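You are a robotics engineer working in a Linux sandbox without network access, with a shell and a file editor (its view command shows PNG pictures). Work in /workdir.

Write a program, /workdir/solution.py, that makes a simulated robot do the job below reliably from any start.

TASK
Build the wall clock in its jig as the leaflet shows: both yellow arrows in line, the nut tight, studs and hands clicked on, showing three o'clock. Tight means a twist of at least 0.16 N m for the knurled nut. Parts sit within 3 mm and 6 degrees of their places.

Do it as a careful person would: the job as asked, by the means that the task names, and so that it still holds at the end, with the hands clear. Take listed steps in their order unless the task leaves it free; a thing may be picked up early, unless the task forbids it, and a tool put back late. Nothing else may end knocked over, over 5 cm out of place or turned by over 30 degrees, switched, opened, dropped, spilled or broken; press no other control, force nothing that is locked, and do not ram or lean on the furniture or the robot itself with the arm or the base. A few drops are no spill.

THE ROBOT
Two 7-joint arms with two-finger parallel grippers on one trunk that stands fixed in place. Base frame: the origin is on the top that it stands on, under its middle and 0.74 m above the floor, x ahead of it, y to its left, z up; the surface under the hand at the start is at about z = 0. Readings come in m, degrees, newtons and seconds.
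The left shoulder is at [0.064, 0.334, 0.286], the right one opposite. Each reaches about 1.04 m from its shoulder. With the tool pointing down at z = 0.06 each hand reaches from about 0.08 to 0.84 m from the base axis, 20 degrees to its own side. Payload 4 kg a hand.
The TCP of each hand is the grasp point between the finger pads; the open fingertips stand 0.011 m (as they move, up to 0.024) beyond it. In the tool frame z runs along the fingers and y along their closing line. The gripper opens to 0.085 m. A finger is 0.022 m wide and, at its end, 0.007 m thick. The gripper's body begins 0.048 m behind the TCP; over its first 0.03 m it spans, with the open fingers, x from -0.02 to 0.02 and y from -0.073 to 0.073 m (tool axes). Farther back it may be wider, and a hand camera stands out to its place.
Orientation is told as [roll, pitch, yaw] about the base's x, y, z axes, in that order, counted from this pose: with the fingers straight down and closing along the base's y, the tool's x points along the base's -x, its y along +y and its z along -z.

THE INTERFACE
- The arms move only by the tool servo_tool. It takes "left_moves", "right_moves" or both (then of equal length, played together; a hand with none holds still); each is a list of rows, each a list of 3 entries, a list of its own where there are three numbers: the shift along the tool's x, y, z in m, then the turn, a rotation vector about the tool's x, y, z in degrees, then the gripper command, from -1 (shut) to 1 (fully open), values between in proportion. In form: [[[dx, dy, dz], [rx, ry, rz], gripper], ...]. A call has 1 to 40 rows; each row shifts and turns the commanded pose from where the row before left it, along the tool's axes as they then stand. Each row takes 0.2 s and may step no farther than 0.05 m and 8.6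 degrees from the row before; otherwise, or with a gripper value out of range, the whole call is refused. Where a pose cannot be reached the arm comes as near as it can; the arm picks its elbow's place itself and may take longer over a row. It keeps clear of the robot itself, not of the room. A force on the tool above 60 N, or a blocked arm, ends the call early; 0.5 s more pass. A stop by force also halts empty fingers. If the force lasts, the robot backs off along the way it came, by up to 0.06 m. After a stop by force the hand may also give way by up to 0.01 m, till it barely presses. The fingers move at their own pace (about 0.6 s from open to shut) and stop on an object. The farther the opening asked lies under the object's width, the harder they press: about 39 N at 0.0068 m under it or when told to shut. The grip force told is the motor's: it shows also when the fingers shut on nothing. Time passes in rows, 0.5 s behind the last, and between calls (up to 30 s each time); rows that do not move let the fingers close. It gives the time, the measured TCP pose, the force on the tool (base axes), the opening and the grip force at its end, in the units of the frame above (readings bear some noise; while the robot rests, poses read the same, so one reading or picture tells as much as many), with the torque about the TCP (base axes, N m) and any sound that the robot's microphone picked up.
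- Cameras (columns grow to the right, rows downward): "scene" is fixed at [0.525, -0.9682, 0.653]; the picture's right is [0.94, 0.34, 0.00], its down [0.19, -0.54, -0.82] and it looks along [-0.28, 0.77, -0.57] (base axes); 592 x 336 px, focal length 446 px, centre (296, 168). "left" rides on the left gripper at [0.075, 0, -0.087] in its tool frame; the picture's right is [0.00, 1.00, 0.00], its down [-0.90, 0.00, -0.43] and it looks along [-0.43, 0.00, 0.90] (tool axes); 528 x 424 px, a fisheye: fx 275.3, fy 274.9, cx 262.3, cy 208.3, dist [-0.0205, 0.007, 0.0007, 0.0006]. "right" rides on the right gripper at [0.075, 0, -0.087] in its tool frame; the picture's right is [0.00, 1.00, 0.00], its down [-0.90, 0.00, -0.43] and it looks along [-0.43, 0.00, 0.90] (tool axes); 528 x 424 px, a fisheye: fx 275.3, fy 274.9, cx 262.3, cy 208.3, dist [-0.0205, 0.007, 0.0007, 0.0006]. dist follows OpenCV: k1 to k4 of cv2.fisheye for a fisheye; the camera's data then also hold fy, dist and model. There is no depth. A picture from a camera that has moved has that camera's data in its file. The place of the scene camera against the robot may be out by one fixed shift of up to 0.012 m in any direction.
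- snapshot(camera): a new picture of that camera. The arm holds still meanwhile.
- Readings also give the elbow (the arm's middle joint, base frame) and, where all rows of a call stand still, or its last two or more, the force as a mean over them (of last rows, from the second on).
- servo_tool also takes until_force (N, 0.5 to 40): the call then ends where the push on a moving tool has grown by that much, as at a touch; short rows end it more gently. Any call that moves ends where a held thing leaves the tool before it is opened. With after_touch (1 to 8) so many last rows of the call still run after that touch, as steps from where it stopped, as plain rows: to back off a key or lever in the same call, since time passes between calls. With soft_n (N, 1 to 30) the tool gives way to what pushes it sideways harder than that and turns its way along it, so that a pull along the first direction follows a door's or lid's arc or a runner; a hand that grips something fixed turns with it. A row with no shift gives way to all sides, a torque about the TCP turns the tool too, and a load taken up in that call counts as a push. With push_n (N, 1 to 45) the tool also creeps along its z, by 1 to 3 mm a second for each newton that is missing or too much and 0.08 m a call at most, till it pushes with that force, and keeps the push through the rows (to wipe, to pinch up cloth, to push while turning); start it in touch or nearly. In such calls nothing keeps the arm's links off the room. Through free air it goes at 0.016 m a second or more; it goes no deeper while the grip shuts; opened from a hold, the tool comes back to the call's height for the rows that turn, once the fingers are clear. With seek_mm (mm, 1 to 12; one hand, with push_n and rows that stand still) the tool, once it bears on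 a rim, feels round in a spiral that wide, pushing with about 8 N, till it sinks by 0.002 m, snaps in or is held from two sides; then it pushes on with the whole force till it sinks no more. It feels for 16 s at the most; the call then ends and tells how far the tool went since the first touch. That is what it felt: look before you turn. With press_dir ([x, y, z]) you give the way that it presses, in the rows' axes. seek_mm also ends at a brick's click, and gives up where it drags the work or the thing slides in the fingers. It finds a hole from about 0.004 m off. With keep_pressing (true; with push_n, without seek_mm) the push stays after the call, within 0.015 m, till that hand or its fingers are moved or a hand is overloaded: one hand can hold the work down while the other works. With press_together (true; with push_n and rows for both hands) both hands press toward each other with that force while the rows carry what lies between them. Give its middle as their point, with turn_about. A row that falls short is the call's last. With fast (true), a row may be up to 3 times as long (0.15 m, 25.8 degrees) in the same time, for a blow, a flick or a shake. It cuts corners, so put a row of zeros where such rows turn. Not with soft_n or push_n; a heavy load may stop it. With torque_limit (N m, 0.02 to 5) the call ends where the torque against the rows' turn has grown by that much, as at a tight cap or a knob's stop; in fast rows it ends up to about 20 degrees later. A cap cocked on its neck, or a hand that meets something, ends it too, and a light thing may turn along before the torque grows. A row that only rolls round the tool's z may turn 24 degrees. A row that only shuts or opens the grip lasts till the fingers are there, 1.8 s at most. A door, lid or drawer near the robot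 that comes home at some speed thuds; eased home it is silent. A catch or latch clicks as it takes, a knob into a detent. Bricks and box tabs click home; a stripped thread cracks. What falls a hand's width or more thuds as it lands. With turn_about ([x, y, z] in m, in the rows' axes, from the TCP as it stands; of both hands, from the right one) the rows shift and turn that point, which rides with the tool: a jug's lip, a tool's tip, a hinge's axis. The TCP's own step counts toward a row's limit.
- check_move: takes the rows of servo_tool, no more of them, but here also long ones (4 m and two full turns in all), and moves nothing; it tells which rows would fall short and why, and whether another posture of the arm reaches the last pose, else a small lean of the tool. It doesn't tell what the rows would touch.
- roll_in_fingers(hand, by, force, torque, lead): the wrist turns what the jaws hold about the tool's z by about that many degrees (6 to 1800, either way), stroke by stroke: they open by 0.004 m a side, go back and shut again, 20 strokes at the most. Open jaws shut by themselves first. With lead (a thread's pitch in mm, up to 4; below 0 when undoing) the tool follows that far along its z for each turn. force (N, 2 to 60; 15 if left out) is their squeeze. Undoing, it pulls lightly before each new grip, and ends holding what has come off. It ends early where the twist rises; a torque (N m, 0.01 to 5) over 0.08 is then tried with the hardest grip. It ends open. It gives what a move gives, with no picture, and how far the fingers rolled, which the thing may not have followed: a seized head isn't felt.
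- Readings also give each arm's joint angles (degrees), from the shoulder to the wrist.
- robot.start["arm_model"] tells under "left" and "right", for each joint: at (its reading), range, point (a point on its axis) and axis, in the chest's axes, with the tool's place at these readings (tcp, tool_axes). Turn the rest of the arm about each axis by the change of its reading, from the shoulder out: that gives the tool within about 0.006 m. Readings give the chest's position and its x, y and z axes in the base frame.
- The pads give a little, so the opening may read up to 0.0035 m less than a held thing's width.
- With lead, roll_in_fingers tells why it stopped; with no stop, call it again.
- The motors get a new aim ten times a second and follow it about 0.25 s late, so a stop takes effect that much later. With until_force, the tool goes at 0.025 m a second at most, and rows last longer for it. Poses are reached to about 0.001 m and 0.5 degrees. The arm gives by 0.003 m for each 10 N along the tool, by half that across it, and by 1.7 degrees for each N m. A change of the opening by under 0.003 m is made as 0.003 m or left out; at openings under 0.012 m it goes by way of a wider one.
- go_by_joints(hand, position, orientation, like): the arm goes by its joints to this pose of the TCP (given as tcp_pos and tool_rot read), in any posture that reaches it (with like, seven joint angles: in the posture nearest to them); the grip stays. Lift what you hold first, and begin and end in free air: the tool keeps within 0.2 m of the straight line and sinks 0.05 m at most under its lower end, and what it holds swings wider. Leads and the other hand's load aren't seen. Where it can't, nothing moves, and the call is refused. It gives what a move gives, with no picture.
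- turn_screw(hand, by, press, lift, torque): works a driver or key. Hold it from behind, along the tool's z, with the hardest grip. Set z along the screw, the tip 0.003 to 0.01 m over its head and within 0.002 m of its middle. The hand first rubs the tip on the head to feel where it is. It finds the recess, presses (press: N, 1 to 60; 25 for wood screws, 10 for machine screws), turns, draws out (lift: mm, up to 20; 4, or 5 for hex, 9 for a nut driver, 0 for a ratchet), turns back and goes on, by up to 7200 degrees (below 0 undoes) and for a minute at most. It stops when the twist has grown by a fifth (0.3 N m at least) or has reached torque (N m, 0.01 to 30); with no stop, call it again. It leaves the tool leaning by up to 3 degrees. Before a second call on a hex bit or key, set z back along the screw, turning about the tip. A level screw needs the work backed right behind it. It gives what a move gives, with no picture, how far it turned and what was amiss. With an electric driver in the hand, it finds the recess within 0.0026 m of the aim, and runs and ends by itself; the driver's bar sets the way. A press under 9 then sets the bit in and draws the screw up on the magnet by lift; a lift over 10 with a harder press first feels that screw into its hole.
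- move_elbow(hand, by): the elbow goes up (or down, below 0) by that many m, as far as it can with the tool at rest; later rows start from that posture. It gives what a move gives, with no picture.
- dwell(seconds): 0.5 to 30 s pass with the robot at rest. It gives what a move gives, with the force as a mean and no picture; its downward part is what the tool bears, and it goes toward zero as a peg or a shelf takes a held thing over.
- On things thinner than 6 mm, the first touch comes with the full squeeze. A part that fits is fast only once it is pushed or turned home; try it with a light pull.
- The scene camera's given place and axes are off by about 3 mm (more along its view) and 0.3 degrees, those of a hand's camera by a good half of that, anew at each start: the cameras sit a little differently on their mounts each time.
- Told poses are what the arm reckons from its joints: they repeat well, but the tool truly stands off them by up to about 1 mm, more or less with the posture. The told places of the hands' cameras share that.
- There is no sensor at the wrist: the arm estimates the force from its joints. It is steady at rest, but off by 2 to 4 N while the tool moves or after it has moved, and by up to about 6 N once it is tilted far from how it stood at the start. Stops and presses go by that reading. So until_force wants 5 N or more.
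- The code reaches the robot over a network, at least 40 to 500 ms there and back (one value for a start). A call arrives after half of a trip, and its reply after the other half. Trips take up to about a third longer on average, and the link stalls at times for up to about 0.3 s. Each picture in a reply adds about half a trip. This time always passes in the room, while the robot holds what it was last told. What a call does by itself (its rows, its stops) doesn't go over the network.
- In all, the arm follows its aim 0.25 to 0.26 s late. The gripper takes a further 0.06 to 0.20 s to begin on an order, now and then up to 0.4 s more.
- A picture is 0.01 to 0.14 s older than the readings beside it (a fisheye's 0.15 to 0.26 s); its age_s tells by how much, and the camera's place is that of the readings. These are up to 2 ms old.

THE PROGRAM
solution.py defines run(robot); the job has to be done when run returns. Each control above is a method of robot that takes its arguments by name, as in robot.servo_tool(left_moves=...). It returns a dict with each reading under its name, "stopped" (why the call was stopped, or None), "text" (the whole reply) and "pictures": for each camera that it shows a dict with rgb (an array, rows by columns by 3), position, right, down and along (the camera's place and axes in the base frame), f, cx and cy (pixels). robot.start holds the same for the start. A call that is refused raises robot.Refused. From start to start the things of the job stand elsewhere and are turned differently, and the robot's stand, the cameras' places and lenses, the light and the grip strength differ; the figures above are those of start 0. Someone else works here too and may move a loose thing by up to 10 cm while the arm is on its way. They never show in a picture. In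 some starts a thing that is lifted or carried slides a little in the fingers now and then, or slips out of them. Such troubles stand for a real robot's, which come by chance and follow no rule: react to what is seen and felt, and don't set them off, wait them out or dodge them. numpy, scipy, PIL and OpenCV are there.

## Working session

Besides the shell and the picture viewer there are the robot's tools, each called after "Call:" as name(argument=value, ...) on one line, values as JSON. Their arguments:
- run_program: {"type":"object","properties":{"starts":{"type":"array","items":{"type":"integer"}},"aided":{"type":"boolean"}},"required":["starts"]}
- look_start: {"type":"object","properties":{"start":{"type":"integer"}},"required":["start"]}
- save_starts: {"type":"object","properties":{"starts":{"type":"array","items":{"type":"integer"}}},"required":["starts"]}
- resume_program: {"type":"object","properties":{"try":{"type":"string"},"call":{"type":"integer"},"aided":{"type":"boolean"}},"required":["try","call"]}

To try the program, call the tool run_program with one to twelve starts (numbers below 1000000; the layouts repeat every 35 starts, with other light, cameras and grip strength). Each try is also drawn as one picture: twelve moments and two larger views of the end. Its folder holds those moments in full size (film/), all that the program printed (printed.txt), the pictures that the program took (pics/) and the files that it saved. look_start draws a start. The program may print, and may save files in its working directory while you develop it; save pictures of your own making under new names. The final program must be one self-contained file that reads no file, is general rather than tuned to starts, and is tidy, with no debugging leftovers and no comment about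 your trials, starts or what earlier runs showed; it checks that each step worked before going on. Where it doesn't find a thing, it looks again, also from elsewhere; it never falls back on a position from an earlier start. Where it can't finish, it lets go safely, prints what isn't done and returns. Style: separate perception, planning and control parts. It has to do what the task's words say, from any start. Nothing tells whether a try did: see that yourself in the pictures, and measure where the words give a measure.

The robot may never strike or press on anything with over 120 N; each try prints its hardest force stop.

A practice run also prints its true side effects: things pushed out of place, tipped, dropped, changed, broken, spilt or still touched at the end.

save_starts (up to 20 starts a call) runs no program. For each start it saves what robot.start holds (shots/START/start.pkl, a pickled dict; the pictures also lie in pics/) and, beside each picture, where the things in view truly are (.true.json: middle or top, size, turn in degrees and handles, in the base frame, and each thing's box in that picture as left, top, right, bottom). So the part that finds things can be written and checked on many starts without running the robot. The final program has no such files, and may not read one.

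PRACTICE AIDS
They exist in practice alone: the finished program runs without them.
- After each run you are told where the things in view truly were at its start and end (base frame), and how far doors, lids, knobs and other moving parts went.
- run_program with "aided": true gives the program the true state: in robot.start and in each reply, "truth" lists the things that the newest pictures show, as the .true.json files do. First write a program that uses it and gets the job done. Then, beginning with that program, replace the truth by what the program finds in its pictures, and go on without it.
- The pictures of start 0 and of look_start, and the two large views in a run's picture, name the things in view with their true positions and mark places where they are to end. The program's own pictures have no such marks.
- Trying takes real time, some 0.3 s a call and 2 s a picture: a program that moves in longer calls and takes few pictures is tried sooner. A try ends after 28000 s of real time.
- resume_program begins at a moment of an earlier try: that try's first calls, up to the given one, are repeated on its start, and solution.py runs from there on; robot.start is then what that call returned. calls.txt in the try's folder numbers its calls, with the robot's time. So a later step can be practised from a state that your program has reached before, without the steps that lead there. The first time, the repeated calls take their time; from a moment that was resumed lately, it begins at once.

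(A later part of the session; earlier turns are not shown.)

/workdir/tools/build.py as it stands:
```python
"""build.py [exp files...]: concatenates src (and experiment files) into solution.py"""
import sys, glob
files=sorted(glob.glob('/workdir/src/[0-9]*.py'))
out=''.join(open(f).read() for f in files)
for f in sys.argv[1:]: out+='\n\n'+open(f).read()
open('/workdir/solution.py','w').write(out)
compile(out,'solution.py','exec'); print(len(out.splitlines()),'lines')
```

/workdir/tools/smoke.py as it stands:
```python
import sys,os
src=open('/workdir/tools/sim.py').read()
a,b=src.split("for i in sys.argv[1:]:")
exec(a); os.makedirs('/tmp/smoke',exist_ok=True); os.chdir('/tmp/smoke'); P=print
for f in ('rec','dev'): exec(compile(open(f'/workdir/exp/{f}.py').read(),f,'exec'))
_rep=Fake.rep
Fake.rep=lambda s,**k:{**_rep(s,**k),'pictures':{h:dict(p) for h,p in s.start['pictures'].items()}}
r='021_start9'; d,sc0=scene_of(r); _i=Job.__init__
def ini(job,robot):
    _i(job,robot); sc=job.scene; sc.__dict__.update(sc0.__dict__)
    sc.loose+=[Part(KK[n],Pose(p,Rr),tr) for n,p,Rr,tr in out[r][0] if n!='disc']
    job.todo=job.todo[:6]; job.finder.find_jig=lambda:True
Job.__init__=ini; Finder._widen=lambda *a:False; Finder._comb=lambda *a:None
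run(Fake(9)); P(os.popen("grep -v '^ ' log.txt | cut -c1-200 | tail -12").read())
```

```bash
cd /workdir && cat src/65_grasps.py
```

```text
# ======================================================================================
# Planning: grasps and places
# ======================================================================================

STAND_OFF = 0.045
LIFT = 0.05
SHOVE = 0.018
PAD_CLEARANCE = 0.8 * MM
MAX_LEAN, MAX_INCLINE = 63.0, 36.0
TOPPLING = 55
JIG_SHADOW = 0.12


class Grip:
    """A way to hold a part: closing lines, the width along them, and a patch for the pads to cover (mm)."""

    def __init__(self, lines, width, patch, least_cover, squeeze=99.0, cost=0.0):
        self.lines, self.width, self.patch = lines, width * MM, np.array(patch) * MM
        self.least_cover, self.clench, self.cost = least_cover, max(0.0, width - squeeze) * MM, cost
        self.centre = self.patch.mean(0)


def along_axis(low, high):
    return np.linspace(low * Z, high * Z, 19)


def across_axis(radius, height):
    return [np.r_[spot, height] for share in (0.5, 1.0) for spot in circle(radius * share, sides=10)]


AROUND = [direction(angle) for angle in range(0, 360, 15)]
END_GRIP = Grip([Z, -Z], 15.5, across_axis(2.2, 1.25), 0.95, cost=1.0)
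HUB_GRIPS = [Grip([direction(angle) for angle in (90, 270, 75, 105, 255, 285)], 14.0, along_axis(1, 7), 0.55),
             Grip([Z, -Z], 7.0, across_axis(6, 3.5), 0.3, cost=0.5)]
GRIPS = {MOVEMENT_KIND: [Grip(AROUND[::6], 55.6, along_axis(8, 16), 0.75, squeeze=18)],
         RUBBER_KIND: [Grip(AROUND, 26.0, along_axis(-3, 2), 0.15, squeeze=3)],
         STEEL_KIND: [Grip(AROUND, 22.8, along_axis(-3.6, 1.6), 0.1, squeeze=3)],
         NUT_KIND: [Grip(AROUND, 23.2, along_axis(1.5, 7), 0.6, squeeze=3)],
         GOLD_KIND: [Grip(AROUND, 17.6, along_axis(0, 9), 0.4), END_GRIP],
         WHITE_KIND: [Grip(AROUND, 11.8, along_axis(0, 9), 0.4), END_GRIP],
         HOUR_KIND: HUB_GRIPS, MINUTE_KIND: HUB_GRIPS}


class Grasp:
    """The tool's pose in a part's frame, and the room (m) that each open pad leaves."""

    def __init__(self, grip, tool, spare):
        self.grip, self.tool, self.spare = grip, tool, spare
        self.opening = grip.width + 2 * spare
        self.probes = hand_probes(self.opening, 0.8 if spare > 1.9 * MM else 0.0, spare / MM)

    @property
    def slant(self):
        return angle_between(-self.tool.axis, Z)

    def pad_corners(self):
        """The corners of the open fingertips, in the part's frame."""
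        return self.tool.apply([[x * PAD_HALF_WIDTH, side * (self.opening / 2 + y), fingertip(self.grip.width)]
                                for x in (-1, 1) for side in (-1, 1) for y in (0.0, 7.5 * MM)])


def backed(tool, distance):
    return tool.shifted(-tool.axis * distance)


def tidy_pose(kind, pose):
    """The same pose of a round part with its upper face as z and its y axis level."""
    if kind.two_sided and pose.tilt > 90:
        pose = pose @ Pose(2 * kind.middle, turn(X, 180))
    return Pose(pose.p, turn(Z, heading(pose.axis)) @ turn(Y, pose.tilt)) if kind.spins else pose


class Load:
    """A part in a hand, with its pose in the tool frame."""

    def __init__(self, kind, grasp, pose):
        """The pads have centred the part and squared it to their closing line."""
        self.kind, self.grasp = kind, grasp
        centre = pose.apply(grasp.grip.centre)
        self.place(pose.turned(shortest_turn(pose.R @ grasp.tool.R[:, 1], Y), centre).shifted(-centre[1] * Y))

    def place(self, pose):
        self.pose, self.grasp = pose, Grasp(self.grasp.grip, pose.inverse(), self.grasp.spare)


class Seat:
    """A part's place in the clock: on the jig for the movement, else on the movement or the disc.

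    In mm from the seat: the pads stay above floor, and below catch a part can no longer miss its way.
    The tool slants by no more than slant.
    """

    LIMITS = {MOVEMENT_KIND: (8.5, 2.5, 15), DISC_KIND: (0.0, 0.0, 0), RUBBER_KIND: (-4.5, 16.0, 40),
              STEEL_KIND: (-4.5, 6.0, 40), NUT_KIND: (1.0, 9.0, 3), GOLD_KIND: (2.0, 4.0, 15),
              WHITE_KIND: (2.0, 4.0, 15), HOUR_KIND: (1.0, 4.0, 15), MINUTE_KIND: (1.0, 4.0, 15)}

    def __init__(self, scene, kind, offset, yaw=0.0, name=None):
        self.scene, self.kind, self.name = scene, kind, name or kind.name
        self.offset = Pose.level(np.array(offset) * MM, yaw)
        floor, catch, self.slant = self.LIMITS[kind]
        self.floor, self.catch = floor * MM, catch * MM
        self.on_shaft = kind is not MOVEMENT_KIND and kind not in STUD_KINDS
        self.clicks = kind in STUD_KINDS + HAND_KINDS

    @property
    def pose(self):
        if self.kind is MOVEMENT_KIND:
            return self.scene.jig @ self.offset
        pose = Pose(Z * DISC_LEVEL * MM, self.scene.jig.R) if self.kind is DISC_KIND else self.scene.base.pose @ self.offset
        return Pose([*self.scene.shaft.p[:2], pose.p[2]], pose.R) if self.on_shaft else pose

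    @property
    def clearance(self):
        """How high over the seat the held part begins to feel its way down."""
        if self.on_shaft:
            return (SHAFT_TOP + 3) * MM - self.pose.p[2]
        return 0.012 if self.kind is MOVEMENT_KIND else 0.009

    @property
    def hover(self):
        """How high over the seat the held part is looked at."""
        return self.clearance + 0.012 if self.on_shaft else 0.035

    def lean(self, axes):
        """How far the tool leans here if it holds the part with these axes; None if it can't."""
        slant = angle_between(-axes[:, 2], Z)
        return slant if slant <= self.slant else None

    def suits(self, grasp):
        """Whether a part can still be put in that has shifted in the fingers."""
        return grasp.slant < self.slant + 6 and grasp.pad_corners()[:, 2].min() > self.floor - 2.5 * MM

    def bears(self, part):
        """Whether a loose part stands on the seat, or over it, so that it only has to be driven home."""
        return (self.kind is not MOVEMENT_KIND and apart(part.pose.p, self.pose.p) < 3.5 * MM
                and self.kind.turn_between(part.pose, self.pose) < (15 if self.kind.spins else 5))

    def drop(self, grasp):
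        """How far above the seat the part is let go, so that the pads stay clear."""
        return max(0.0, PAD_CLEARANCE - grasp.pad_corners()[:, 2].min())

    def tools(self, grasp):
        spins = range(0, 360, 20) if self.kind.spins else [0]
        return [[(self.pose @ Pose.level(np.zeros(3), spin) @ grasp.tool).raised(self.drop(grasp)) for spin in spins]]


def leaflet_steps(scene):
    """The seats in the order in which the leaflet fills them."""
    hours = sorted(HOUR_SPOTS, key=lambda hour: (hour % 3 > 0, hour % 12))
    studs = [Seat(scene, WHITE_KIND if hour % 3 else GOLD_KIND, HOUR_SPOTS[hour] + Z * DISC_THICKNESS,
                  name=f"stud at {hour}") for hour in hours]
    return [Seat(scene, MOVEMENT_KIND, Z * POCKET_FLOOR), Seat(scene, RUBBER_KIND, Z * MOVEMENT_HEIGHT),
            Seat(scene, DISC_KIND, Z * 0), Seat(scene, STEEL_KIND, Z * DISC_THICKNESS), Seat(scene, NUT_KIND, Z * 15.3),
            *studs, Seat(scene, HOUR_KIND, Z * 24.4, yaw=-90.0), Seat(scene, MINUTE_KIND, Z * 32.2)]


class Rest:
    """Free spots on the table where a part may be left with a given tilt; with None, as it lies now."""

    hover = 0.035

    def __init__(self, scene, part, tilt):
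        self.scene, self.part, self.tilt = scene, part, tilt
        self.now_up = part.pose.R[2]
        self.floor = part.kind.shape.low[2] + PAD_CLEARANCE if tilt == 0 else -1.0

    def spots(self):
        scene, here = self.scene, self.part.middle * [1.0, 1.0, 0.0]
        standing = [pose.apply(shape.vertices()) for shape, pose in scene.fixtures + TRUNK]
        standing += [part.middle[None] for part in scene.loose if part.pose.p[2] < 0.02]
        standing += [scene.leaflet.apply([[0.0, side * 0.15, 0.0] for side in (-1, 1)])]
        table = cv2.convexHull(np.vstack(standing)[:, :2].astype(np.float32))
        ticks = np.arange(-0.45, 0.45, 0.02)
        spots = np.stack(np.meshgrid(ticks, ticks, [0.0]), -1).reshape(-1, 3) + scene.jig.p
        spots = spots[[cv2.pointPolygonTest(table, tuple(spot[:2]), False) > 0 for spot in spots]]
        stays = self.tilt is not None and self.part.pose.tilt - self.tilt > 20 and self.part.middle[2] < 0.02
        spots = np.vstack([here, spots]) if stays else spots[apart(spots, here) > 0.04]
        room = np.min([shape.distance(pose.local(spots + Z * height)) for height in (0.005, 0.055)
                       for shape, pose in scene.bodies(but=self.part)[1:]], 0) - self.part.kind.radius
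        free = (room > 0.008) & (apart(spots, scene.jig.p) > JIG_SHADOW + 0.03) & (spots[:, 0] > 0.1)
        cost = apart(spots, here) + 0.5 * apart(spots, scene.jig.p) + 15 * np.maximum(0.0, 0.03 - room)
        chosen = []
        for spot in spots[free][np.argsort(cost[free])]:
            if len(chosen) < 8 and all(apart(spot, other) > 0.06 for other in chosen):
                chosen.append(spot)
        return chosen

    def _up(self, axes):
        """The direction in the part's frame that is to point up."""
        if self.tilt is None:
            return self.now_up
        return turn(np.cross(Z, -axes[:, 2]) + 1e-9 * X, self.tilt) @ Z

    def lean(self, axes):
        up = self._up(axes)
        lean = angle_between(up, -axes[:, 2])
        return lean if lean <= MAX_LEAN and abs(angle_between(up, axes[:, 1]) - 90) <= MAX_INCLINE else None

    def tools(self, grasp):
        kind, up = self.part.kind, self._up(grasp.tool.R)
        lowest = min((kind.shape.vertices() @ up).min(), (grasp.pad_corners() @ up).min() - 0.5 * MM)
        pose = Pose(np.zeros(3), shortest_turn(up, Z))
        pose = pose.shifted(-pose.apply(kind.middle) * [1.0, 1.0, 0.0] - Z * lowest)
        return [[Pose.level(spot, spin) @ pose @ grasp.tool for spin in range(0, 360, 20)] for spot in self.spots]


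def ways_to_rest(scene, part):
    """How a part can be brought nearer to standing free and upright, the best way first."""
    tilts = [0, 90] if part.kind in STUD_KINDS else [0, TOPPLING, 90]
    return [Rest(scene, part, tilt) for tilt in [*(t for t in tilts if t == 0 or t < part.pose.tilt - 20), None]]


class Transfer:
    """Which arm takes a part with which grasp, from which posture, and to what goal."""

    def __init__(self, part, grasp, goal, arm, posture, cost):
        self.part, self.grasp, self.goal, self.arm, self.posture, self.cost = part, grasp, goal, arm, posture, cost


class GraspPlanner:
    """Chooses how a part is taken, so that it can be put where it is to go."""

    SIDES, DEPTHS = np.meshgrid(np.arange(-12, 12.1, 0.5) * MM, np.arange(-3, 8.1, 0.25) * MM)

    def __init__(self, crew):
        self.crew, self.scene = crew, crew.scene
        self.failed = []

    def _stigma(self, tool):
        """What it costs to try much the same grasp as one that failed."""
        return 1.5 * sum(tool.gap(other)[0] < 0.012 and tool.gap(other)[1] < 25 for other in self.failed)

    @staticmethod
    def _tool_axes(pose, line):
        """The ways (in the part's frame) in which the tool may stand with its pads closing along a line."""
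        up = pose.R[2]
        if abs(angle_between(up, line) - 90) > MAX_INCLINE:
            return []
        down = unit(line * (line @ up) - up)
        approaches = [turn(line, lean) @ down for lean in (0, 12, -12, 28, -28, 45, -45, 60, -60)]
        if abs(line[2]) < 0.01 and pose.tilt < 55:
            approaches = [-Z, *(approach for approach in approaches if angle_between(approach, -Z) > 6)]
        return [np.array([np.cross(line, approach), line, approach]).T for approach in approaches]

    def _place_pads(self, pose, grip, axes, floor, spare):
        """Tool poses that cover enough of a patch with the fingertips above both floors, each with its cost.

        The first covers it best; the others keep the pads as far to either side as will do.
        """
        sides, depths = self.SIDES.ravel(), self.DEPTHS.ravel()
        patch = (grip.patch - grip.centre) @ axes
        cover = ((np.abs(patch[:, :1] - sides) < PAD_HALF_WIDTH - 0.8 * MM) & (patch[:, 2:] < depths)).mean(0)
        tips = grip.centre + np.outer(sides, axes[:, 0]) + np.outer(depths, axes[:, 2])
        half_span = grip.width / 2 + spare + 7.5 * MM
        ground = self.scene.ground(pose.apply(grip.centre + np.outer([-1, 1], axes[:, 1]) * (half_span - 6 * MM))).max()

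        def lowest(up):
            return tips @ up - abs(axes[:, 0] @ up) * PAD_HALF_WIDTH - abs(axes[:, 1] @ up) * half_span

        good = ((lowest(Z) >= floor - 1e-6) & (lowest(pose.R[2]) + pose.p[2] >= ground + PAD_CLEARANCE - 1e-6)
                & (cover >= grip.least_cover))
        chosen = []
        for aside in (0.0, 7 * MM, -7 * MM) if good.any() else ():
            best = np.argmax(np.where(good, cover - (40 if aside else 4) * np.abs(sides - aside) - 3 * depths, -9.0))
            if all(abs(sides[best] - sides[other]) > 2.5 * MM for other in chosen):
                chosen.append(best)
        return [(2 * (1 - cover[best]) + (best != chosen[0]), Pose(tips[best] - axes[:, 2] * fingertip(grip.width), axes))
                for best in chosen]

    def _grasps(self, part, goal, spare):
        """Grasps that suit a part and its goal, each with how awkward it is."""
        up = part.pose.R[2]
        for grip in GRIPS[part.kind]:
            for axes in (axes for line in grip.lines for axes in self._tool_axes(part.pose, line)):
                lean = goal.lean(axes)
                if lean is None:
                    continue
                sight = angle_between(axes @ MOUNT.axis, -up)
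                angles = np.array([angle_between(axes[:, 2], -up) / 55, lean / (25 if isinstance(goal, Seat) else 55),
                                   (angle_between(axes[:, 1], up) - 90) / 20, max(0.0, sight - 45) / 30])
                for cost, tool in self._place_pads(part.pose, grip, axes, goal.floor, spare):
                    yield grip.cost + angles @ angles + cost, Grasp(grip, tool, spare)

    @staticmethod
    def approach(mover, part, grasp):
        """The posture from which a grasp can be made and the part lifted without touching anything; or None."""
        tool = part.pose @ grasp.tool
        way = [*(backed(tool, back * MM) for back in (0, 1.5, 8, 18, 30, 45)), tool.raised(0.02), tool.raised(LIFT)]
        if not all(mover.hand_fits(pose, 0.0, grasp.probes) for pose in way):
            return None
        return mover.posture_for(backed(tool, STAND_OFF), [tool, tool.raised(LIFT)])

    def can_go_on(self, part):
        """Whether a hand could take a part as it lies and bring it nearer to its seat."""
        part.pose = tidy_pose(part.kind, part.pose)
        goal = Seat(self.scene, part.kind, Z * 0) if part.pose.tilt < 20 else ways_to_rest(self.scene, part)[-2]
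        movers = [self.crew.planner(arm) for arm in self.crew.arms()]
        approaches = ((mover, grasp, self.approach(mover, part, grasp))
                      for _, grasp in self._grasps(part, goal, 6 * MM) for mover in movers)
        return any(isinstance(goal, Seat) or any(self.landings(mover, goal, grasp, posture))
                   for mover, grasp, posture in approaches if posture is not None)

    @staticmethod
    def landings(mover, goal, grasp, joints, useful=lambda tool: True):
        """Ways from a posture to a goal, easy ones first: the cost, the posture above it and the tool's pose."""
        start = mover.chain.forward(joints)[0]
        for rank, tools in enumerate(goal.tools(grasp)):
            options = []
            for tool in sorted(tools, key=lambda tool: start.gap(tool)[1]):
                above = tool.raised(goal.hover)
                if len(options) < 3 and all(mover.hand_fits(pose, 0.0, grasp.probes)
                                            for pose in (tool, backed(tool, 0.02).raised(0.015), above)):
                    posture = mover.posture_for(above, [tool])
                    if posture is not None and useful(tool):
                        options.append((mover.chain.effort(joints, posture) + 0.05 * rank, posture, tool))
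            yield from sorted(options, key=lambda option: option[0])

    def _best(self, part, goal, arms):
        options = [(cost + toll + self._stigma(part.pose @ grasp.tool), grasp)
                   for spare, toll in ((6 * MM, 0.0), (3.5 * MM, 0.6), (2 * MM, 1.6), (1.5 * MM, 4.0))
                   for cost, grasp in self._grasps(part, goal, spare)]
        best = None
        for arm in arms:
            mover, tried = self.crew.planner(arm, but=part), 0
            for cost, grasp in sorted(options, key=lambda o: o[0] + arm.pose.gap(part.pose @ o[1].tool)[1] / 600):
                if tried == 8 or (best and cost + self.crew.toll(arm) + 0.15 > best.cost):
                    continue
                posture = self.approach(mover, part, grasp)
                if posture is None:
                    continue
                tried += 1
                landing = next(self.landings(mover, goal, grasp, posture), None)
                if landing and (not best or cost + self.crew.effort(arm, posture) + landing[0] < best.cost):
                    best = Transfer(part, grasp, goal, arm, posture, cost + self.crew.effort(arm, posture) + landing[0])
        return best

    def transfer(self, errands, arms=None):
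        """The easiest transfer for the first errand (a part and a goal) that allows one; None if none does."""
        for part, goal in errands:
            part.pose = tidy_pose(part.kind, part.pose)
            transfer = self._best(part, goal, arms or self.crew.arms())
            if transfer is not None:
                return transfer
        return None

    def _ways_out(self, part, target):
        """The level directions in which a part can slide, those that lead to more room first."""
        points = part.pose.apply(part.kind.shape.points) + Z * 1.5 * MM
        others = self.scene.bodies(but=part)[1:]

        def inside(probes):
            return np.min([shape.distance(pose.local(probes)) for shape, pose in others], 0) < -0.7 * MM

        points = points[~inside(points)]
        free = [way for way in AROUND if not any(inside(points + way * SHOVE * share).any() for share in (0.25, 0.6, 1))]
        around = target + np.vstack([np.array(AROUND) * far + Z * up for far in (0.012, 0.024) for up in (0.003, 0.02)])
        return sorted(free, key=lambda way: inside(around + way * SHOVE).sum())

    def stroke(self, part):
        """A way for shut fingers to push a part into more room: the arm, a posture and the tool's poses; or None."""
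        target, probes = part.pose.apply(GRIPS[part.kind][0].centre), hand_probes(0.0, 1.2)
        movers = [(arm, self.crew.planner(arm, but=part)) for arm in self.crew.arms()]
        for way in self._ways_out(part, target):
            for lean, depth, aside, spin in itertools.product((0, 20, -20), (4, 1.5), (0, 6, -6), (0, 90, 180, 270)):
                axes = tool_down(heading(way) + spin, lean)
                tool = Pose(target + np.cross(Z, way) * aside * MM - axes[:, 2] * fingertip(0.0), axes)
                tool = tool.raised(target[2] - depth * MM - tool.apply(probes)[:, 2].min())
                while touches(tool.apply(probes), [part.body], 1.5 * MM):
                    tool = tool.shifted(-way * 2 * MM)
                path = [tool.raised(STAND_OFF), tool, tool.shifted(way * (SHOVE + 3 * MM))]
                for arm, mover in movers if not self._stigma(tool) else ():
                    posture = mover.posture_for(path[0], path[1:]) if mover.hand_passes(path, 0.0, probes) else None
                    if posture is not None:
                        return arm, posture, path
        return None


class Straddle:
    """Two half open hands that straddle the disc's rim from opposite sides; the leader's camera rides inward."""

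    OPENING = 0.06
    TOUCH = np.sqrt((DISC_RADIUS * MM) ** 2 - (OPENING / 2) ** 2) + PAD_HALF_WIDTH
    WIDE, BESIDE, TIGHT, HIGH = 0.03, 0.008, -0.007, 0.06
    CARRY = 0.105

    def __init__(self, leader, follower, side):
        self.arms, self.side = (leader, follower), side
        self.postures, self.cost = None, 0.0

    def tools(self, disc, gap):
        """Both tools' poses at a gap from the rim."""
        axes, height = tool_down(self.side + 180), Z * (1 * MM + fingertip(self.OPENING))
        return [disc @ Pose(sense * direction(self.side) * (self.TOUCH + gap) + height, axes) for sense in (1, -1)]

    def check(self, crew, disc, target):
        """Whether both arms can take the disc and carry it to the target; notes their first postures."""
        def at(pose, height):
            return pose.raised(height - pose.p[2])

        stops = [(disc.pose.raised(self.HIGH), self.WIDE), (disc.pose, self.BESIDE), (at(disc.pose, self.CARRY), 0.0),
                 (at(target, self.CARRY), 0.0), (target.raised(-0.002), self.TIGHT), (target, self.BESIDE)]
        paths = list(zip(*(self.tools(pose, gap) for pose, gap in stops)))
        movers = [Mover(arm.chain, crew.scene.bodies(but=disc), hand_probes(self.OPENING, 1.5)) for arm in self.arms]
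        if not all(mover.hand_fits(tool) for mover, path in zip(movers, paths) for tool in path):
            return False
        self.postures = [mover.posture_for(path[0], path[1:]) for mover, path in zip(movers, paths)]
        if any(posture is None for posture in self.postures):
            return False
        ends = [arm.chain.follow(posture, path[1:])[-1] for arm, posture, path in zip(self.arms, self.postures, paths)]
        self.cost = sum(arm.chain.strain(joints) for pair in (self.postures, ends) for arm, joints in zip(self.arms, pair))
        return not any(touches(self.arms[0].chain.limbs(first)[1], self.arms[1].chain.bodies(second)[:3], 0.075)
                       for first, second in (self.postures, ends))


def plan_straddle(crew, disc, target):
    """The easiest way to carry the disc to its target, turning it as far toward the target's yaw as can be."""
    swing = wrap(target.yaw - disc.pose.yaw)
    for most in (90, 60, 30, 0):
        goal = Pose.level(target.p, disc.pose.yaw + np.clip(swing, -most, most))
        options = [Straddle(*arms, side) for arms in (crew.arms(), crew.arms()[::-1]) for side in range(0, 360, 10)]
        options = [option for option in options if option.check(crew, disc, goal)]
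        if options:
            return min(options, key=lambda option: option.cost), goal
    return None, None
```

```bash
cd /workdir && python3 tools/build.py exp/rec.py exp/dev.py && OMP_NUM_THREADS=1 timeout 280 python3 tools/smoke.py 2>&1 | tail -3; head -30 solution.py
```

```text
2896 lines
!! The clock is built. (call 175)
!! END 465.9435128734131 cpu 9.054036196 MB 108

"""Builds the wall clock in its jig, in the order of the leaflet.

Parts of the program:
  geometry    poses and convex solids
  models      shapes of the parts, the fixtures and the robot's hand
  perception  cameras, outline fitting, finding things in pictures
  planning    arm kinematics, clearance, choice of grasps and routes
  control     moving the arms and feeling for contact
  the job     the leaflet's steps, each one checked and repeated if need be
"""
import collections
import contextlib
import copy
import functools
import itertools
import typing

import cv2
import numpy as np
from scipy.optimize import least_squares
from scipy.spatial.transform import Rotation

MM = 0.001
X, Y, Z = np.eye(3)


# ======================================================================================
# Geometry
# ======================================================================================
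```

Call:
run_program(starts=[0,1,4,5,10,11,14,20], aided=true)

```text
start 0: the program ran to its end; ended at 1775 s after 876 calls; force stops 0; side effects: pc stud4 is still touched; picture: runs/026_start0/film.png
truly, at the start (base frame, m): clock movement middle [0.059, -0.157, 0.026], turned -17.0 degrees; rubber washer middle [0.356, -0.302, 0.019], turned -45.0 degrees; poured disc middle [0.214, 0.066, 0.057], turned -20.0 degrees; steel washer middle [0.392, -0.339, 0.019], turned -45.0 degrees; knurled nut middle [0.467, -0.342, 0.012], turned 41.0 degrees; hour hand middle [0.408, -0.296, 0.022], turned -51.0 degrees; minute hand middle [0.471, -0.287, 0.018], turned -135.0 degrees; gold hour stud middle [0.26, -0.408, 0.008], turned -149.0 degrees; white hour stud middle [0.216, -0.215, 0.006], turned -86.0 degrees; white hour stud middle [0.629, -0.381, 0.006], turned 169.0 degrees; gold hour stud middle [0.204, -0.339, 0.008], turned 172.0 degrees; white hour stud middle [0.434, -0.006, 0.006], turned 36.0 degrees; white hour stud middle [0.321, -0.37, 0.006], turned -72.0 degrees; gold hour stud middle [0.687, -0.23, 0.008], turned -142.0 degrees; white hour stud middle [0.691, -0.112, 0.006], turned 11.0 degrees; white hour stud middle [0.574, -0.308, 0.006], turned -75.0 degrees
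truly, at the end (base frame, m): clock movement middle [0.33, -0.122, 0.066], turned -44.0 degrees; poured disc middle [0.324, -0.129, 0.059], turned -45.0 degrees; knurled nut middle [0.324, -0.129, 0.071], turned 36.0 degrees; hour hand middle [0.408, -0.296, 0.022], turned -51.0 degrees; minute hand middle [0.471, -0.287, 0.018], turned -135.0 degrees; gold hour stud middle [0.272, -0.076, 0.067], turned -143.0 degrees; white hour stud middle [0.216, -0.215, 0.006], turned -86.0 degrees; white hour stud middle [0.629, -0.381, 0.006], turned 169.0 degrees; gold hour stud middle [0.376, -0.181, 0.068], turned -162.0 degrees; white hour stud middle [0.324, -0.098, 0.178], turned 125.0 degrees; white hour stud middle [0.395, -0.149, 0.067], turned 136.0 degrees; gold hour stud middle [0.377, -0.077, 0.067], turned -120.0 degrees; white hour stud middle [0.342, -0.2, 0.067], turned -32.0 degrees; white hour stud middle [0.304, -0.2, 0.067], turned 174.0 degrees; gold hour stud middle [0.271, -0.181, 0.067], turned 61.0 degrees; white hour stud middle [0.204, -0.048, 0.006], turned -15.0 degrees

start 1: the program ran to its end; ended at 1409 s after 563 calls; force stops 0; side effects: pc stud5 is still touched; picture: runs/026_start1/film.png
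truly, at the start (base frame, m): clock movement middle [0.103, -0.088, 0.026], turned 122.0 degrees; rubber washer middle [0.356, -0.302, 0.019], turned -45.0 degrees; poured disc middle [0.214, 0.066, 0.057], turned -20.0 degrees; steel washer middle [0.392, -0.339, 0.019], turned -45.0 degrees; knurled nut middle [0.449, -0.366, 0.012], turned 39.0 degrees; hour hand middle [0.409, -0.293, 0.022], turned -45.0 degrees; minute hand middle [0.43, -0.272, 0.019], turned -136.0 degrees; gold hour stud middle [0.573, -0.337, 0.008], turned -54.0 degrees; white hour stud middle [0.465, -0.502, 0.006], turned -140.0 degrees; white hour stud middle [0.439, -0.069, 0.006], turned -3.0 degrees; gold hour stud middle [0.588, -0.376, 0.008], turned -129.0 degrees; white hour stud middle [0.323, -0.365, 0.006], turned 33.0 degrees; white hour stud middle [0.265, -0.417, 0.006], turned -58.0 degrees; gold hour stud middle [0.274, -0.244, 0.008], turned 27.0 degrees; white hour stud middle [0.402, -0.21, 0.008], turned 11.0 degrees; white hour stud middle [0.352, 0.012, 0.006], turned -167.0 degrees
truly, at the end (base frame, m): clock movement middle [0.33, -0.122, 0.066], turned -45.0 degrees; poured disc middle [0.324, -0.129, 0.059], turned -46.0 degrees; knurled nut middle [0.324, -0.129, 0.071], turned 50.0 degrees; hour hand middle [0.409, -0.293, 0.022], turned -45.0 degrees; minute hand middle [0.43, -0.272, 0.019], turned -136.0 degrees; gold hour stud middle [0.377, -0.077, 0.067], turned -41.0 degrees; white hour stud middle [0.465, -0.502, 0.006], turned -140.0 degrees; white hour stud middle [0.439, -0.069, 0.006], turned -3.0 degrees; gold hour stud middle [0.271, -0.181, 0.067], turned -113.0 degrees; white hour stud middle [0.323, -0.365, 0.006], turned 33.0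 degrees; white hour stud middle [0.306, -0.101, 0.178], turned -59.0 degrees; gold hour stud middle [0.272, -0.076, 0.067], turned 30.0 degrees; white hour stud middle [0.411, -0.203, 0.006], turned 60.0 degrees; white hour stud middle [0.352, 0.012, 0.006], turned -167.0 degrees; gold hour stud middle [0.375, -0.182, 0.067], turned 57.0 degrees; white hour stud middle [0.642, -0.231, 0.006], turned -96.0 degrees

start 4: the program ran to its end; ended at 1112 s after 568 calls; force stops 0; side effects: pc stud1 is still touched; picture: runs/026_start4/film.png
truly, at the start (base frame, m): clock movement middle [0.141, -0.123, 0.026], turned 61.0 degrees; rubber washer middle [0.356, -0.302, 0.019], turned -45.0 degrees; poured disc middle [0.214, 0.066, 0.057], turned -20.0 degrees; steel washer middle [0.392, -0.339, 0.019], turned -45.0 degrees; knurled nut middle [0.429, -0.376, 0.022], turned 45.0 degrees; hour hand middle [0.409, -0.293, 0.022], turned -45.0 degrees; minute hand middle [0.458, -0.292, 0.022], turned -126.0 degrees; gold hour stud middle [0.255, -0.249, 0.008], turned -152.0 degrees; white hour stud middle [0.538, -0.397, 0.006], turned 33.0 degrees; white hour stud middle [0.441, -0.085, 0.006], turned 40.0 degrees; gold hour stud middle [0.659, -0.25, 0.008], turned -29.0 degrees; white hour stud middle [0.353, 0.045, 0.006], turned -29.0 degrees; white hour stud middle [0.369, 0.012, 0.006], turned -50.0 degrees; gold hour stud middle [0.631, -0.352, 0.008], turned -172.0 degrees; white hour stud middle [0.579, -0.301, 0.006], turned -164.0 degrees; white hour stud middle [0.223, -0.2, 0.006], turned 53.0 degrees
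truly, at the end (base frame, m): clock movement middle [0.33, -0.123, 0.066], turned -45.0 degrees; poured disc middle [0.323, -0.129, 0.059], turned -46.0 degrees; knurled nut middle [0.324, -0.129, 0.071], turned 40.0 degrees; hour hand middle [0.409, -0.293, 0.022], turned -45.0 degrees; minute hand middle [0.458, -0.292, 0.022], turned -126.0 degrees; gold hour stud middle [0.375, -0.182, 0.067], turned -129.0 degrees; white hour stud middle [0.33, -0.098, 0.176], turned 98.0 degrees; white hour stud middle [0.441, -0.085, 0.006], turned 40.0 degrees; gold hour stud middle [0.376, -0.078, 0.067], turned -28.0 degrees; white hour stud middle [0.353, 0.045, 0.006], turned -29.0 degrees; white hour stud middle [0.369, 0.012, 0.006], turned -50.0 degrees; gold hour stud middle [0.27, -0.181, 0.067], turned -155.0 degrees; white hour stud middle [0.579, -0.301, 0.006], turned -164.0 degrees; white hour stud middle [0.223, -0.2, 0.006], turned 53.0 degrees; gold hour stud middle [0.272, -0.076, 0.067], turned 109.0 degrees; white hour stud middle [0.395, -0.111, 0.067], turned 49.0 degrees

start 5: the program ran to its end; ended at 184 s after 74 calls; force stops 0; side effects: none; picture: runs/026_start5/film.png
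truly, at the start (base frame, m): clock movement middle [0.147, -0.151, 0.026], turned 71.0 degrees; rubber washer middle [0.356, -0.302, 0.019], turned -45.0 degrees; poured disc middle [0.214, 0.066, 0.057], turned -20.0 degrees; steel washer middle [0.38, -0.347, 0.014], turned -45.0 degrees; knurled nut middle [0.428, -0.376, 0.022], turned 48.0 degrees; hour hand middle [0.409, -0.293, 0.022], turned -45.0 degrees; minute hand middle [0.45, -0.286, 0.026], turned -130.0 degrees; gold hour stud middle [0.307, 0.012, 0.008], turned 150.0 degrees; white hour stud middle [0.459, -0.073, 0.006], turned -134.0 degrees; gold hour stud middle [0.36, -0.002, 0.008], turned 172.0 degrees; white hour stud middle [0.324, -0.243, 0.006], turned 161.0 degrees; white hour stud middle [0.168, -0.251, 0.006], turned 179.0 degrees; gold hour stud middle [0.329, -0.356, 0.008], turned -152.0 degrees; white hour stud middle [0.351, -0.226, 0.006], turned 13.0 degrees; white hour stud middle [0.514, -0.365, 0.006], turned 148.0 degrees; gold hour stud middle [0.289, -0.264, 0.008], turned 170.0 degrees
truly, at the end (base frame, m): clock movement middle [0.147, -0.151, 0.026], turned 71.0 degrees; rubber washer middle [0.356, -0.302, 0.019], turned -45.0 degrees; poured disc middle [0.214, 0.066, 0.057], turned -20.0 degrees; steel washer middle [0.38, -0.347, 0.014], turned -45.0 degrees; knurled nut middle [0.428, -0.376, 0.022], turned 48.0 degrees; hour hand middle [0.409, -0.293, 0.022], turned -45.0 degrees; minute hand middle [0.45, -0.286, 0.026], turned -130.0 degrees; gold hour stud middle [0.307, 0.012, 0.008], turned 150.0 degrees; white hour stud middle [0.697, -0.284, 0.006], turned 29.0 degrees; white hour stud middle [0.459, -0.073, 0.006], turned -134.0 degrees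; gold hour stud middle [0.36, -0.002, 0.008], turned 172.0 degrees; white hour stud middle [0.324, -0.243, 0.006], turned 161.0 degrees; white hour stud middle [0.168, -0.251, 0.006], turned 179.0 degrees; gold hour stud middle [0.329, -0.356, 0.008], turned -152.0 degrees; white hour stud middle [0.351, -0.226, 0.006], turned 13.0 degrees; white hour stud middle [0.514, -0.365, 0.006], turned 148.0 degrees

start 10: the program ran to its end; ended at 871 s after 417 calls; force stops 0; side effects: pc stud4 is still touched; picture: runs/026_start10/film.png
truly, at the start (base frame, m): clock movement middle [0.16, -0.218, 0.026], turned 143.0 degrees; rubber washer middle [0.356, -0.302, 0.019], turned -45.0 degrees; poured disc middle [0.214, 0.066, 0.057], turned -20.0 degrees; steel washer middle [0.392, -0.339, 0.019], turned -45.0 degrees; knurled nut middle [0.473, -0.348, 0.012], turned 46.0 degrees; hour hand middle [0.414, -0.303, 0.022], turned -51.0 degrees; minute hand middle [0.444, -0.257, 0.019], turned -137.0 degrees; gold hour stud middle [0.239, -0.238, 0.008], turned 163.0 degrees; white hour stud middle [0.446, -0.123, 0.006], turned 46.0 degrees; white hour stud middle [0.347, -0.027, 0.006], turned 76.0 degrees; gold hour stud middle [0.232, -0.385, 0.008], turned -46.0 degrees; white hour stud middle [0.529, -0.358, 0.006], turned 128.0 degrees; white hour stud middle [0.443, -0.076, 0.006], turned -118.0 degrees; gold hour stud middle [0.29, -0.252, 0.008], turned -42.0 degrees; white hour stud middle [0.621, -0.338, 0.006], turned -168.0 degrees; white hour stud middle [0.479, -0.056, 0.006], turned -150.0 degrees
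truly, at the end (base frame, m): clock movement middle [0.33, -0.122, 0.066], turned -44.0 degrees; poured disc middle [0.324, -0.129, 0.059], turned -45.0 degrees; knurled nut middle [0.324, -0.129, 0.071], turned 47.0 degrees; hour hand middle [0.414, -0.303, 0.022], turned -51.0 degrees; minute hand middle [0.444, -0.257, 0.019], turned -137.0 degrees; gold hour stud middle [0.272, -0.076, 0.067], turned 156.0 degrees; white hour stud middle [0.446, -0.123, 0.006], turned 46.0 degrees; white hour stud middle [0.333, 0.021, 0.006], turned -130.0 degrees; gold hour stud middle [0.271, -0.181, 0.067], turned -69.0 degrees; white hour stud middle [0.292, -0.125, 0.178], turned 175.0 degrees; white hour stud middle [0.443, -0.076, 0.006], turned -118.0 degrees; gold hour stud middle [0.377, -0.076, 0.068], turned -39.0 degrees; white hour stud middle [0.621, -0.338, 0.006], turned -168.0 degrees; white hour stud middle [0.479, -0.056, 0.006], turned -150.0 degrees; gold hour stud middle [0.376, -0.181, 0.067], turned -44.0 degrees; white hour stud middle [0.203, -0.116, 0.006], turned 157.0 degrees

start 11: the program ran to its end; ended at 692 s after 381 calls; force stops 0; side effects: none; picture: runs/026_start11/film.png
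truly, at the start (base frame, m): clock movement middle [0.035, 0.136, 0.026], turned 174.0 degrees; rubber washer middle [0.138, 0.033, 0.019], turned -90.0 degrees; poured disc middle [0.298, 0.395, 0.057], turned -65.0 degrees; steel washer middle [0.124, -0.015, 0.015], turned -91.0 degrees; knurled nut middle [0.16, -0.069, 0.012], turned 14.0 degrees; hour hand middle [0.19, -0.009, 0.021], turned -85.0 degrees; minute hand middle [0.222, -0.006, 0.022], turned -180.0 degrees; gold hour stud middle [0.379, 0.143, 0.008], turned -109.0 degrees; white hour stud middle [0.433, -0.145, 0.006], turned -158.0 degrees; white hour stud middle [0.142, -0.138, 0.006], turned -2.0 degrees; gold hour stud middle [0.408, -0.083, 0.008], turned -50.0 degrees; white hour stud middle [0.101, 0.209, 0.006], turned 11.0 degrees; white hour stud middle [0.356, 0.108, 0.006], turned 19.0 degrees; gold hour stud middle [0.247, -0.166, 0.008], turned -111.0 degrees; white hour stud middle [-0.069, 0.082, 0.006], turned -49.0 degrees; white hour stud middle [0.094, 0.115, 0.006], turned 97.0 degrees
truly, at the end (base frame, m): clock movement middle [0.246, 0.18, 0.066], turned -90.0 degrees; poured disc middle [0.237, 0.18, 0.059], turned -90.0 degrees; steel washer middle [0.149, -0.151, 0.001], turned -93.0 degrees; knurled nut middle [0.16, -0.069, 0.012], turned 14.0 degrees; hour hand middle [0.19, -0.009, 0.021], turned -85.0 degrees; minute hand middle [0.222, -0.006, 0.022], turned -180.0 degrees; gold hour stud middle [0.379, 0.143, 0.008], turned -109.0 degrees; white hour stud middle [0.433, -0.145, 0.006], turned -158.0 degrees; white hour stud middle [0.14, -0.104, 0.006], turned -87.0 degrees; gold hour stud middle [0.408, -0.083, 0.008], turned -50.0 degrees; white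 hour stud middle [0.101, 0.209, 0.006], turned 11.0 degrees; white hour stud middle [0.356, 0.108, 0.006], turned 19.0 degrees; gold hour stud middle [0.247, -0.166, 0.008], turned -111.0 degrees; white hour stud middle [-0.069, 0.082, 0.006], turned -49.0 degrees; white hour stud middle [0.094, 0.115, 0.006], turned 97.0 degrees; gold hour stud middle [0.4, 0.315, 0.008], turned 13.0 degrees

start 14: the program ran to its end; ended at 1097 s after 465 calls; force stops 0; side effects: pc stud2 is still touched; picture: runs/026_start14/film.png
truly, at the start (base frame, m): clock movement middle [0.198, -0.242, 0.026], turned 131.0 degrees; rubber washer middle [0.32, -0.267, 0.019], turned -45.0 degrees; poured disc middle [0.179, 0.101, 0.057], turned -20.0 degrees; steel washer middle [0.357, -0.303, 0.019], turned -45.0 degrees; knurled nut middle [0.394, -0.34, 0.022], turned 45.0 degrees; hour hand middle [0.394, -0.277, 0.022], turned -57.0 degrees; minute hand middle [0.417, -0.247, 0.026], turned -136.0 degrees; gold hour stud middle [0.591, -0.174, 0.008], turned -8.0 degrees; white hour stud middle [0.236, -0.186, 0.006], turned -78.0 degrees; white hour stud middle [0.242, -0.332, 0.006], turned -43.0 degrees; gold hour stud middle [0.536, -0.316, 0.008], turned 125.0 degrees; white hour stud middle [0.343, 0.006, 0.006], turned -115.0 degrees; white hour stud middle [0.172, -0.019, 0.006], turned 85.0 degrees; gold hour stud middle [0.363, -0.457, 0.008], turned 31.0 degrees; white hour stud middle [0.138, -0.098, 0.006], turned -138.0 degrees; white hour stud middle [0.289, 0.061, 0.006], turned 142.0 degrees
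truly, at the end (base frame, m): poured disc middle [0.289, -0.093, 0.059], turned -46.0 degrees; hour hand middle [0.394, -0.277, 0.022], turned -57.0 degrees; minute hand middle [0.417, -0.247, 0.026], turned -136.0 degrees; gold hour stud middle [0.235, -0.144, 0.067], turned 2.0 degrees; white hour stud middle [0.243, -0.331, 0.146], turned -128.0 degrees; white hour stud middle [0.172, -0.019, 0.006], turned 85.0 degrees; gold hour stud middle [0.34, -0.147, 0.067], turned 47.0 degrees; white hour stud middle [0.138, -0.098, 0.006], turned -138.0 degrees; white hour stud middle [0.289, 0.061, 0.006], turned 142.0 degrees; white hour stud middle [0.279, -0.221, 0.006], turned 118.0 degrees; white hour stud middle [0.498, -0.068, 0.006], turned -176.0 degrees

start 20: the program ran to its end; ended at 916 s after 415 calls; force stops 0; side effects: pc stud10 is still touched; picture: runs/026_start20/film.png
truly, at the start (base frame, m): clock movement middle [0.115, -0.205, 0.026], turned 168.0 degrees; rubber washer middle [0.356, -0.302, 0.019], turned -45.0 degrees; poured disc middle [0.214, 0.066, 0.057], turned -20.0 degrees; steel washer middle [0.392, -0.339, 0.019], turned -45.0 degrees; knurled nut middle [0.475, -0.343, 0.012], turned 42.0 degrees; hour hand middle [0.418, -0.283, 0.02], turned -43.0 degrees; minute hand middle [0.458, -0.256, 0.013], turned -37.0 degrees; gold hour stud middle [0.539, -0.1, 0.008], turned -36.0 degrees; white hour stud middle [0.389, 0.047, 0.006], turned 83.0 degrees; white hour stud middle [0.284, -0.369, 0.006], turned 37.0 degrees; gold hour stud middle [0.445, 0.006, 0.008], turned 139.0 degrees; white hour stud middle [0.183, -0.14, 0.006], turned -137.0 degrees; white hour stud middle [0.219, -0.249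, 0.006], turned 46.0 degrees; gold hour stud middle [0.28, -0.289, 0.008], turned 65.0 degrees; white hour stud middle [0.32, 0.007, 0.006], turned 145.0 degrees; white hour stud middle [0.462, -0.477, 0.006], turned -127.0 degrees
truly, at the end (base frame, m): clock movement middle [0.33, -0.122, 0.066], turned -44.0 degrees; poured disc middle [0.324, -0.129, 0.059], turned -45.0 degrees; knurled nut middle [0.324, -0.129, 0.071], turned 174.0 degrees; hour hand middle [0.418, -0.283, 0.02], turned -43.0 degrees; minute hand middle [0.458, -0.256, 0.013], turned -37.0 degrees; gold hour stud middle [0.271, -0.181, 0.067], turned -42.0 degrees; white hour stud middle [0.389, 0.047, 0.006], turned 83.0 degrees; white hour stud middle [0.284, -0.369, 0.006], turned 37.0 degrees; gold hour stud middle [0.271, -0.077, 0.067], turned 163.0 degrees; white hour stud middle [0.183, -0.14, 0.006], turned -137.0 degrees; white hour stud middle [0.219, -0.249, 0.006], turned 46.0 degrees; gold hour stud middle [0.376, -0.077, 0.067], turned 68.0 degrees; white hour stud middle [0.32, 0.007, 0.006], turned 145.0 degrees; white hour stud middle [0.462, -0.477, 0.006], turned -127.0 degrees; gold hour stud middle [0.376, -0.181, 0.067], turned -2.0 degrees; white hour stud middle [0.298, -0.133, 0.178], turned -172.0 degrees
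```

```bash
cd /workdir; cat tools/ev.sh tools/lg.sh; for s in 0 1 4 5 10 11 14 20; do echo "--- $s"; grep -a '^!!' runs/026_start$s/log.txt | cut -c1-160 | tail -14; done
```

```text
#!/bin/bash
# ev.sh run [from-line-pattern] [n] [width]: events without the raw calls
grep -v '^ ' /workdir/runs/$1/log.txt | sed -E 's/ cpu [0-9.]+$//; s/ +/ /g; s/\[ /[/g' | awk -v p="${2:-.}" '$0~p{on=1} on' | head -${3:-60} | cut -c1-${4:-190}
#!/bin/bash
# lg.sh run [from-call]: short log
awk -v from="${2:-0}" '/^  #/{split($1,a,"#"); on=(a[2]+0>=from)} on||from==0{print}' /workdir/runs/$1/log.txt | grep -v 'snapshot' | sed -E "s/(left|right) joints allow a turn about the tool's z of: \[[^]]*\]( \| )?//g; s/ q=\[[^]]*\]//g; s/stopped in row ([0-9]+) \((left|right) hand\): the force on the tool changed by as much as was asked; the commanded pose now lies on the row's line, as far along as the tool got/STOP\1/g; s/servo_tool //; s/ +/ /g" | grep -v -E '^ TEXT ?(STOP[0-9]*)?$' | cut -c1-${3:-330}
--- 0
!! Setback: the white stud isn't where it was. (call 371)
!! Setback: the fingers missed the white stud. (call 471)
!! Setback: the stud at 5 isn't felt down on its seat. (call 615)
!! Setback: the stud at 5 isn't felt down on its seat. (call 750)
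!! Setback: the white stud isn't where it was. (call 761)
!! Setback: the stud at 7 isn't felt down on its seat. (call 828)
!! Setback: go_by_joints was refused: it found no way there; nothing moved. (call 864)
!! Setback: go_by_joints was refused: it found no way there; nothing moved. (call 865)
!! Setback: go_by_joints was refused: it found no way there; nothing moved. (call 866)
!! Setback: go_by_joints was refused: it found no way there; nothing moved. (call 868)
!! Setback: go_by_joints was refused: it found no way there; nothing moved. (call 868)
!! ABORT repeated
!! END 1769.0 cpu 252.323747418 MB 183
--- 1
!! Setback: something is in the way at the white stud. (call 240)
!! Setback: the gold stud isn't where it was. (call 488)
!! Setback: go_by_joints was refused: it found no way there; nothing moved. (call 554)
!! Setback: go_by_joints was refused: it found no way there; nothing moved. (call 555)
!! Setback: go_by_joints was refused: it found no way there; nothing moved. (call 555)
!! Setback: go_by_joints was refused: it found no way there; nothing moved. (call 555)
!! Setback: go_by_joints was refused: it found no way there; nothing moved. (call 555)
!! ABORT repeated
!! END 1397.5 cpu 166.405833084 MB 181
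--- 4
!! Setback: the left arm didn't get through: stopped in row 8 (left hand): the held thing left the tool; the commanded pose is now the measured one. (call 236)
!! Setback: the movement doesn't go onto its seat. (call 305)
!! Setback: the white stud can't be put down as it is held. (call 562)
!! Setback: the white stud can't be put down as it is held. (call 563)
!! Setback: the white stud can't be put down as it is held. (call 564)
!! Setback: the white stud can't be put down as it is held. (call 565)
!! Setback: the white stud can't be put down as it is held. (call 565)
!! ABORT repeated
!! END 1105.3 cpu 120.469712289 MB 176
--- 5
!! Setback: there is no free way for the left arm. (call 15)
!! Setback: there is no free way for the left arm. (call 29)
!! Setback: there is no free way for the left arm. (call 43)
!! Setback: there is no free way for the left arm. (call 57)
!! Setback: there is no free way for the left arm. (call 71)
!! ABORT repeated
!! END 179.7 cpu 23.38311463 MB 128
--- 10
!! Setback: the movement isn't where it was. (call 193)
!! Setback: the white stud can't be put down as it is held. (call 411)
!! Setback: the white stud can't be put down as it is held. (call 412)
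!! Setback: the white stud can't be put down as it is held. (call 413)
!! Setback: the white stud can't be put down as it is held. (call 414)
!! Setback: the white stud can't be put down as it is held. (call 414)
!! ABORT repeated
!! END 866.7 cpu 102.910002658 MB 171
--- 11
!! Setback: the fingers missed the steel washer. (call 314)
!! Setback: the fingers missed the steel washer. (call 330)
!! Setback: the fingers missed the steel washer. (call 346)
!! Setback: the fingers missed the steel washer. (call 362)
!! Setback: the fingers missed the steel washer. (call 378)
!! ABORT repeated
!! END 687.4 cpu 121.137810293 MB 180
--- 14
!! Setback: the left arm didn't get through: stopped in row 2 (left hand): the held thing left the tool; the commanded pose is now the measured one. (call 164)
!! Setback: go_by_joints was refused: it found no way there; nothing moved. (call 456)
!! Setback: go_by_joints was refused: it found no way there; nothing moved. (call 457)
!! Setback: go_by_joints was refused: it found no way there; nothing moved. (call 458)
!! Setback: go_by_joints was refused: it found no way there; nothing moved. (call 459)
!! Setback: go_by_joints was refused: it found no way there; nothing moved. (call 459)
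!! ABORT repeated
!! END 1094.0 cpu 105.522960551 MB 175
--- 20
!! Setback: the left arm didn't get through: stopped (left hand): the held thing left the tool; the commanded pose is now the measured one. (call 173)
!! Setback: the left arm didn't get through: stopped in row 1 (left hand): the held thing left the tool; the commanded pose is now the measured one. (call 190)
!! Setback: go_by_joints was refused: it found no way there; nothing moved. (call 404)
!! Setback: go_by_joints was refused: it found no way there; nothing moved. (call 405)
!! Setback: go_by_joints was refused: it found no way there; nothing moved. (call 406)
!! Setback: go_by_joints was refused: it found no way there; nothing moved. (call 407)
!! Setback: go_by_joints was refused: it found no way there; nothing moved. (call 407)
!! ABORT repeated
!! END 908.7 cpu 94.284289899 MB 173
```

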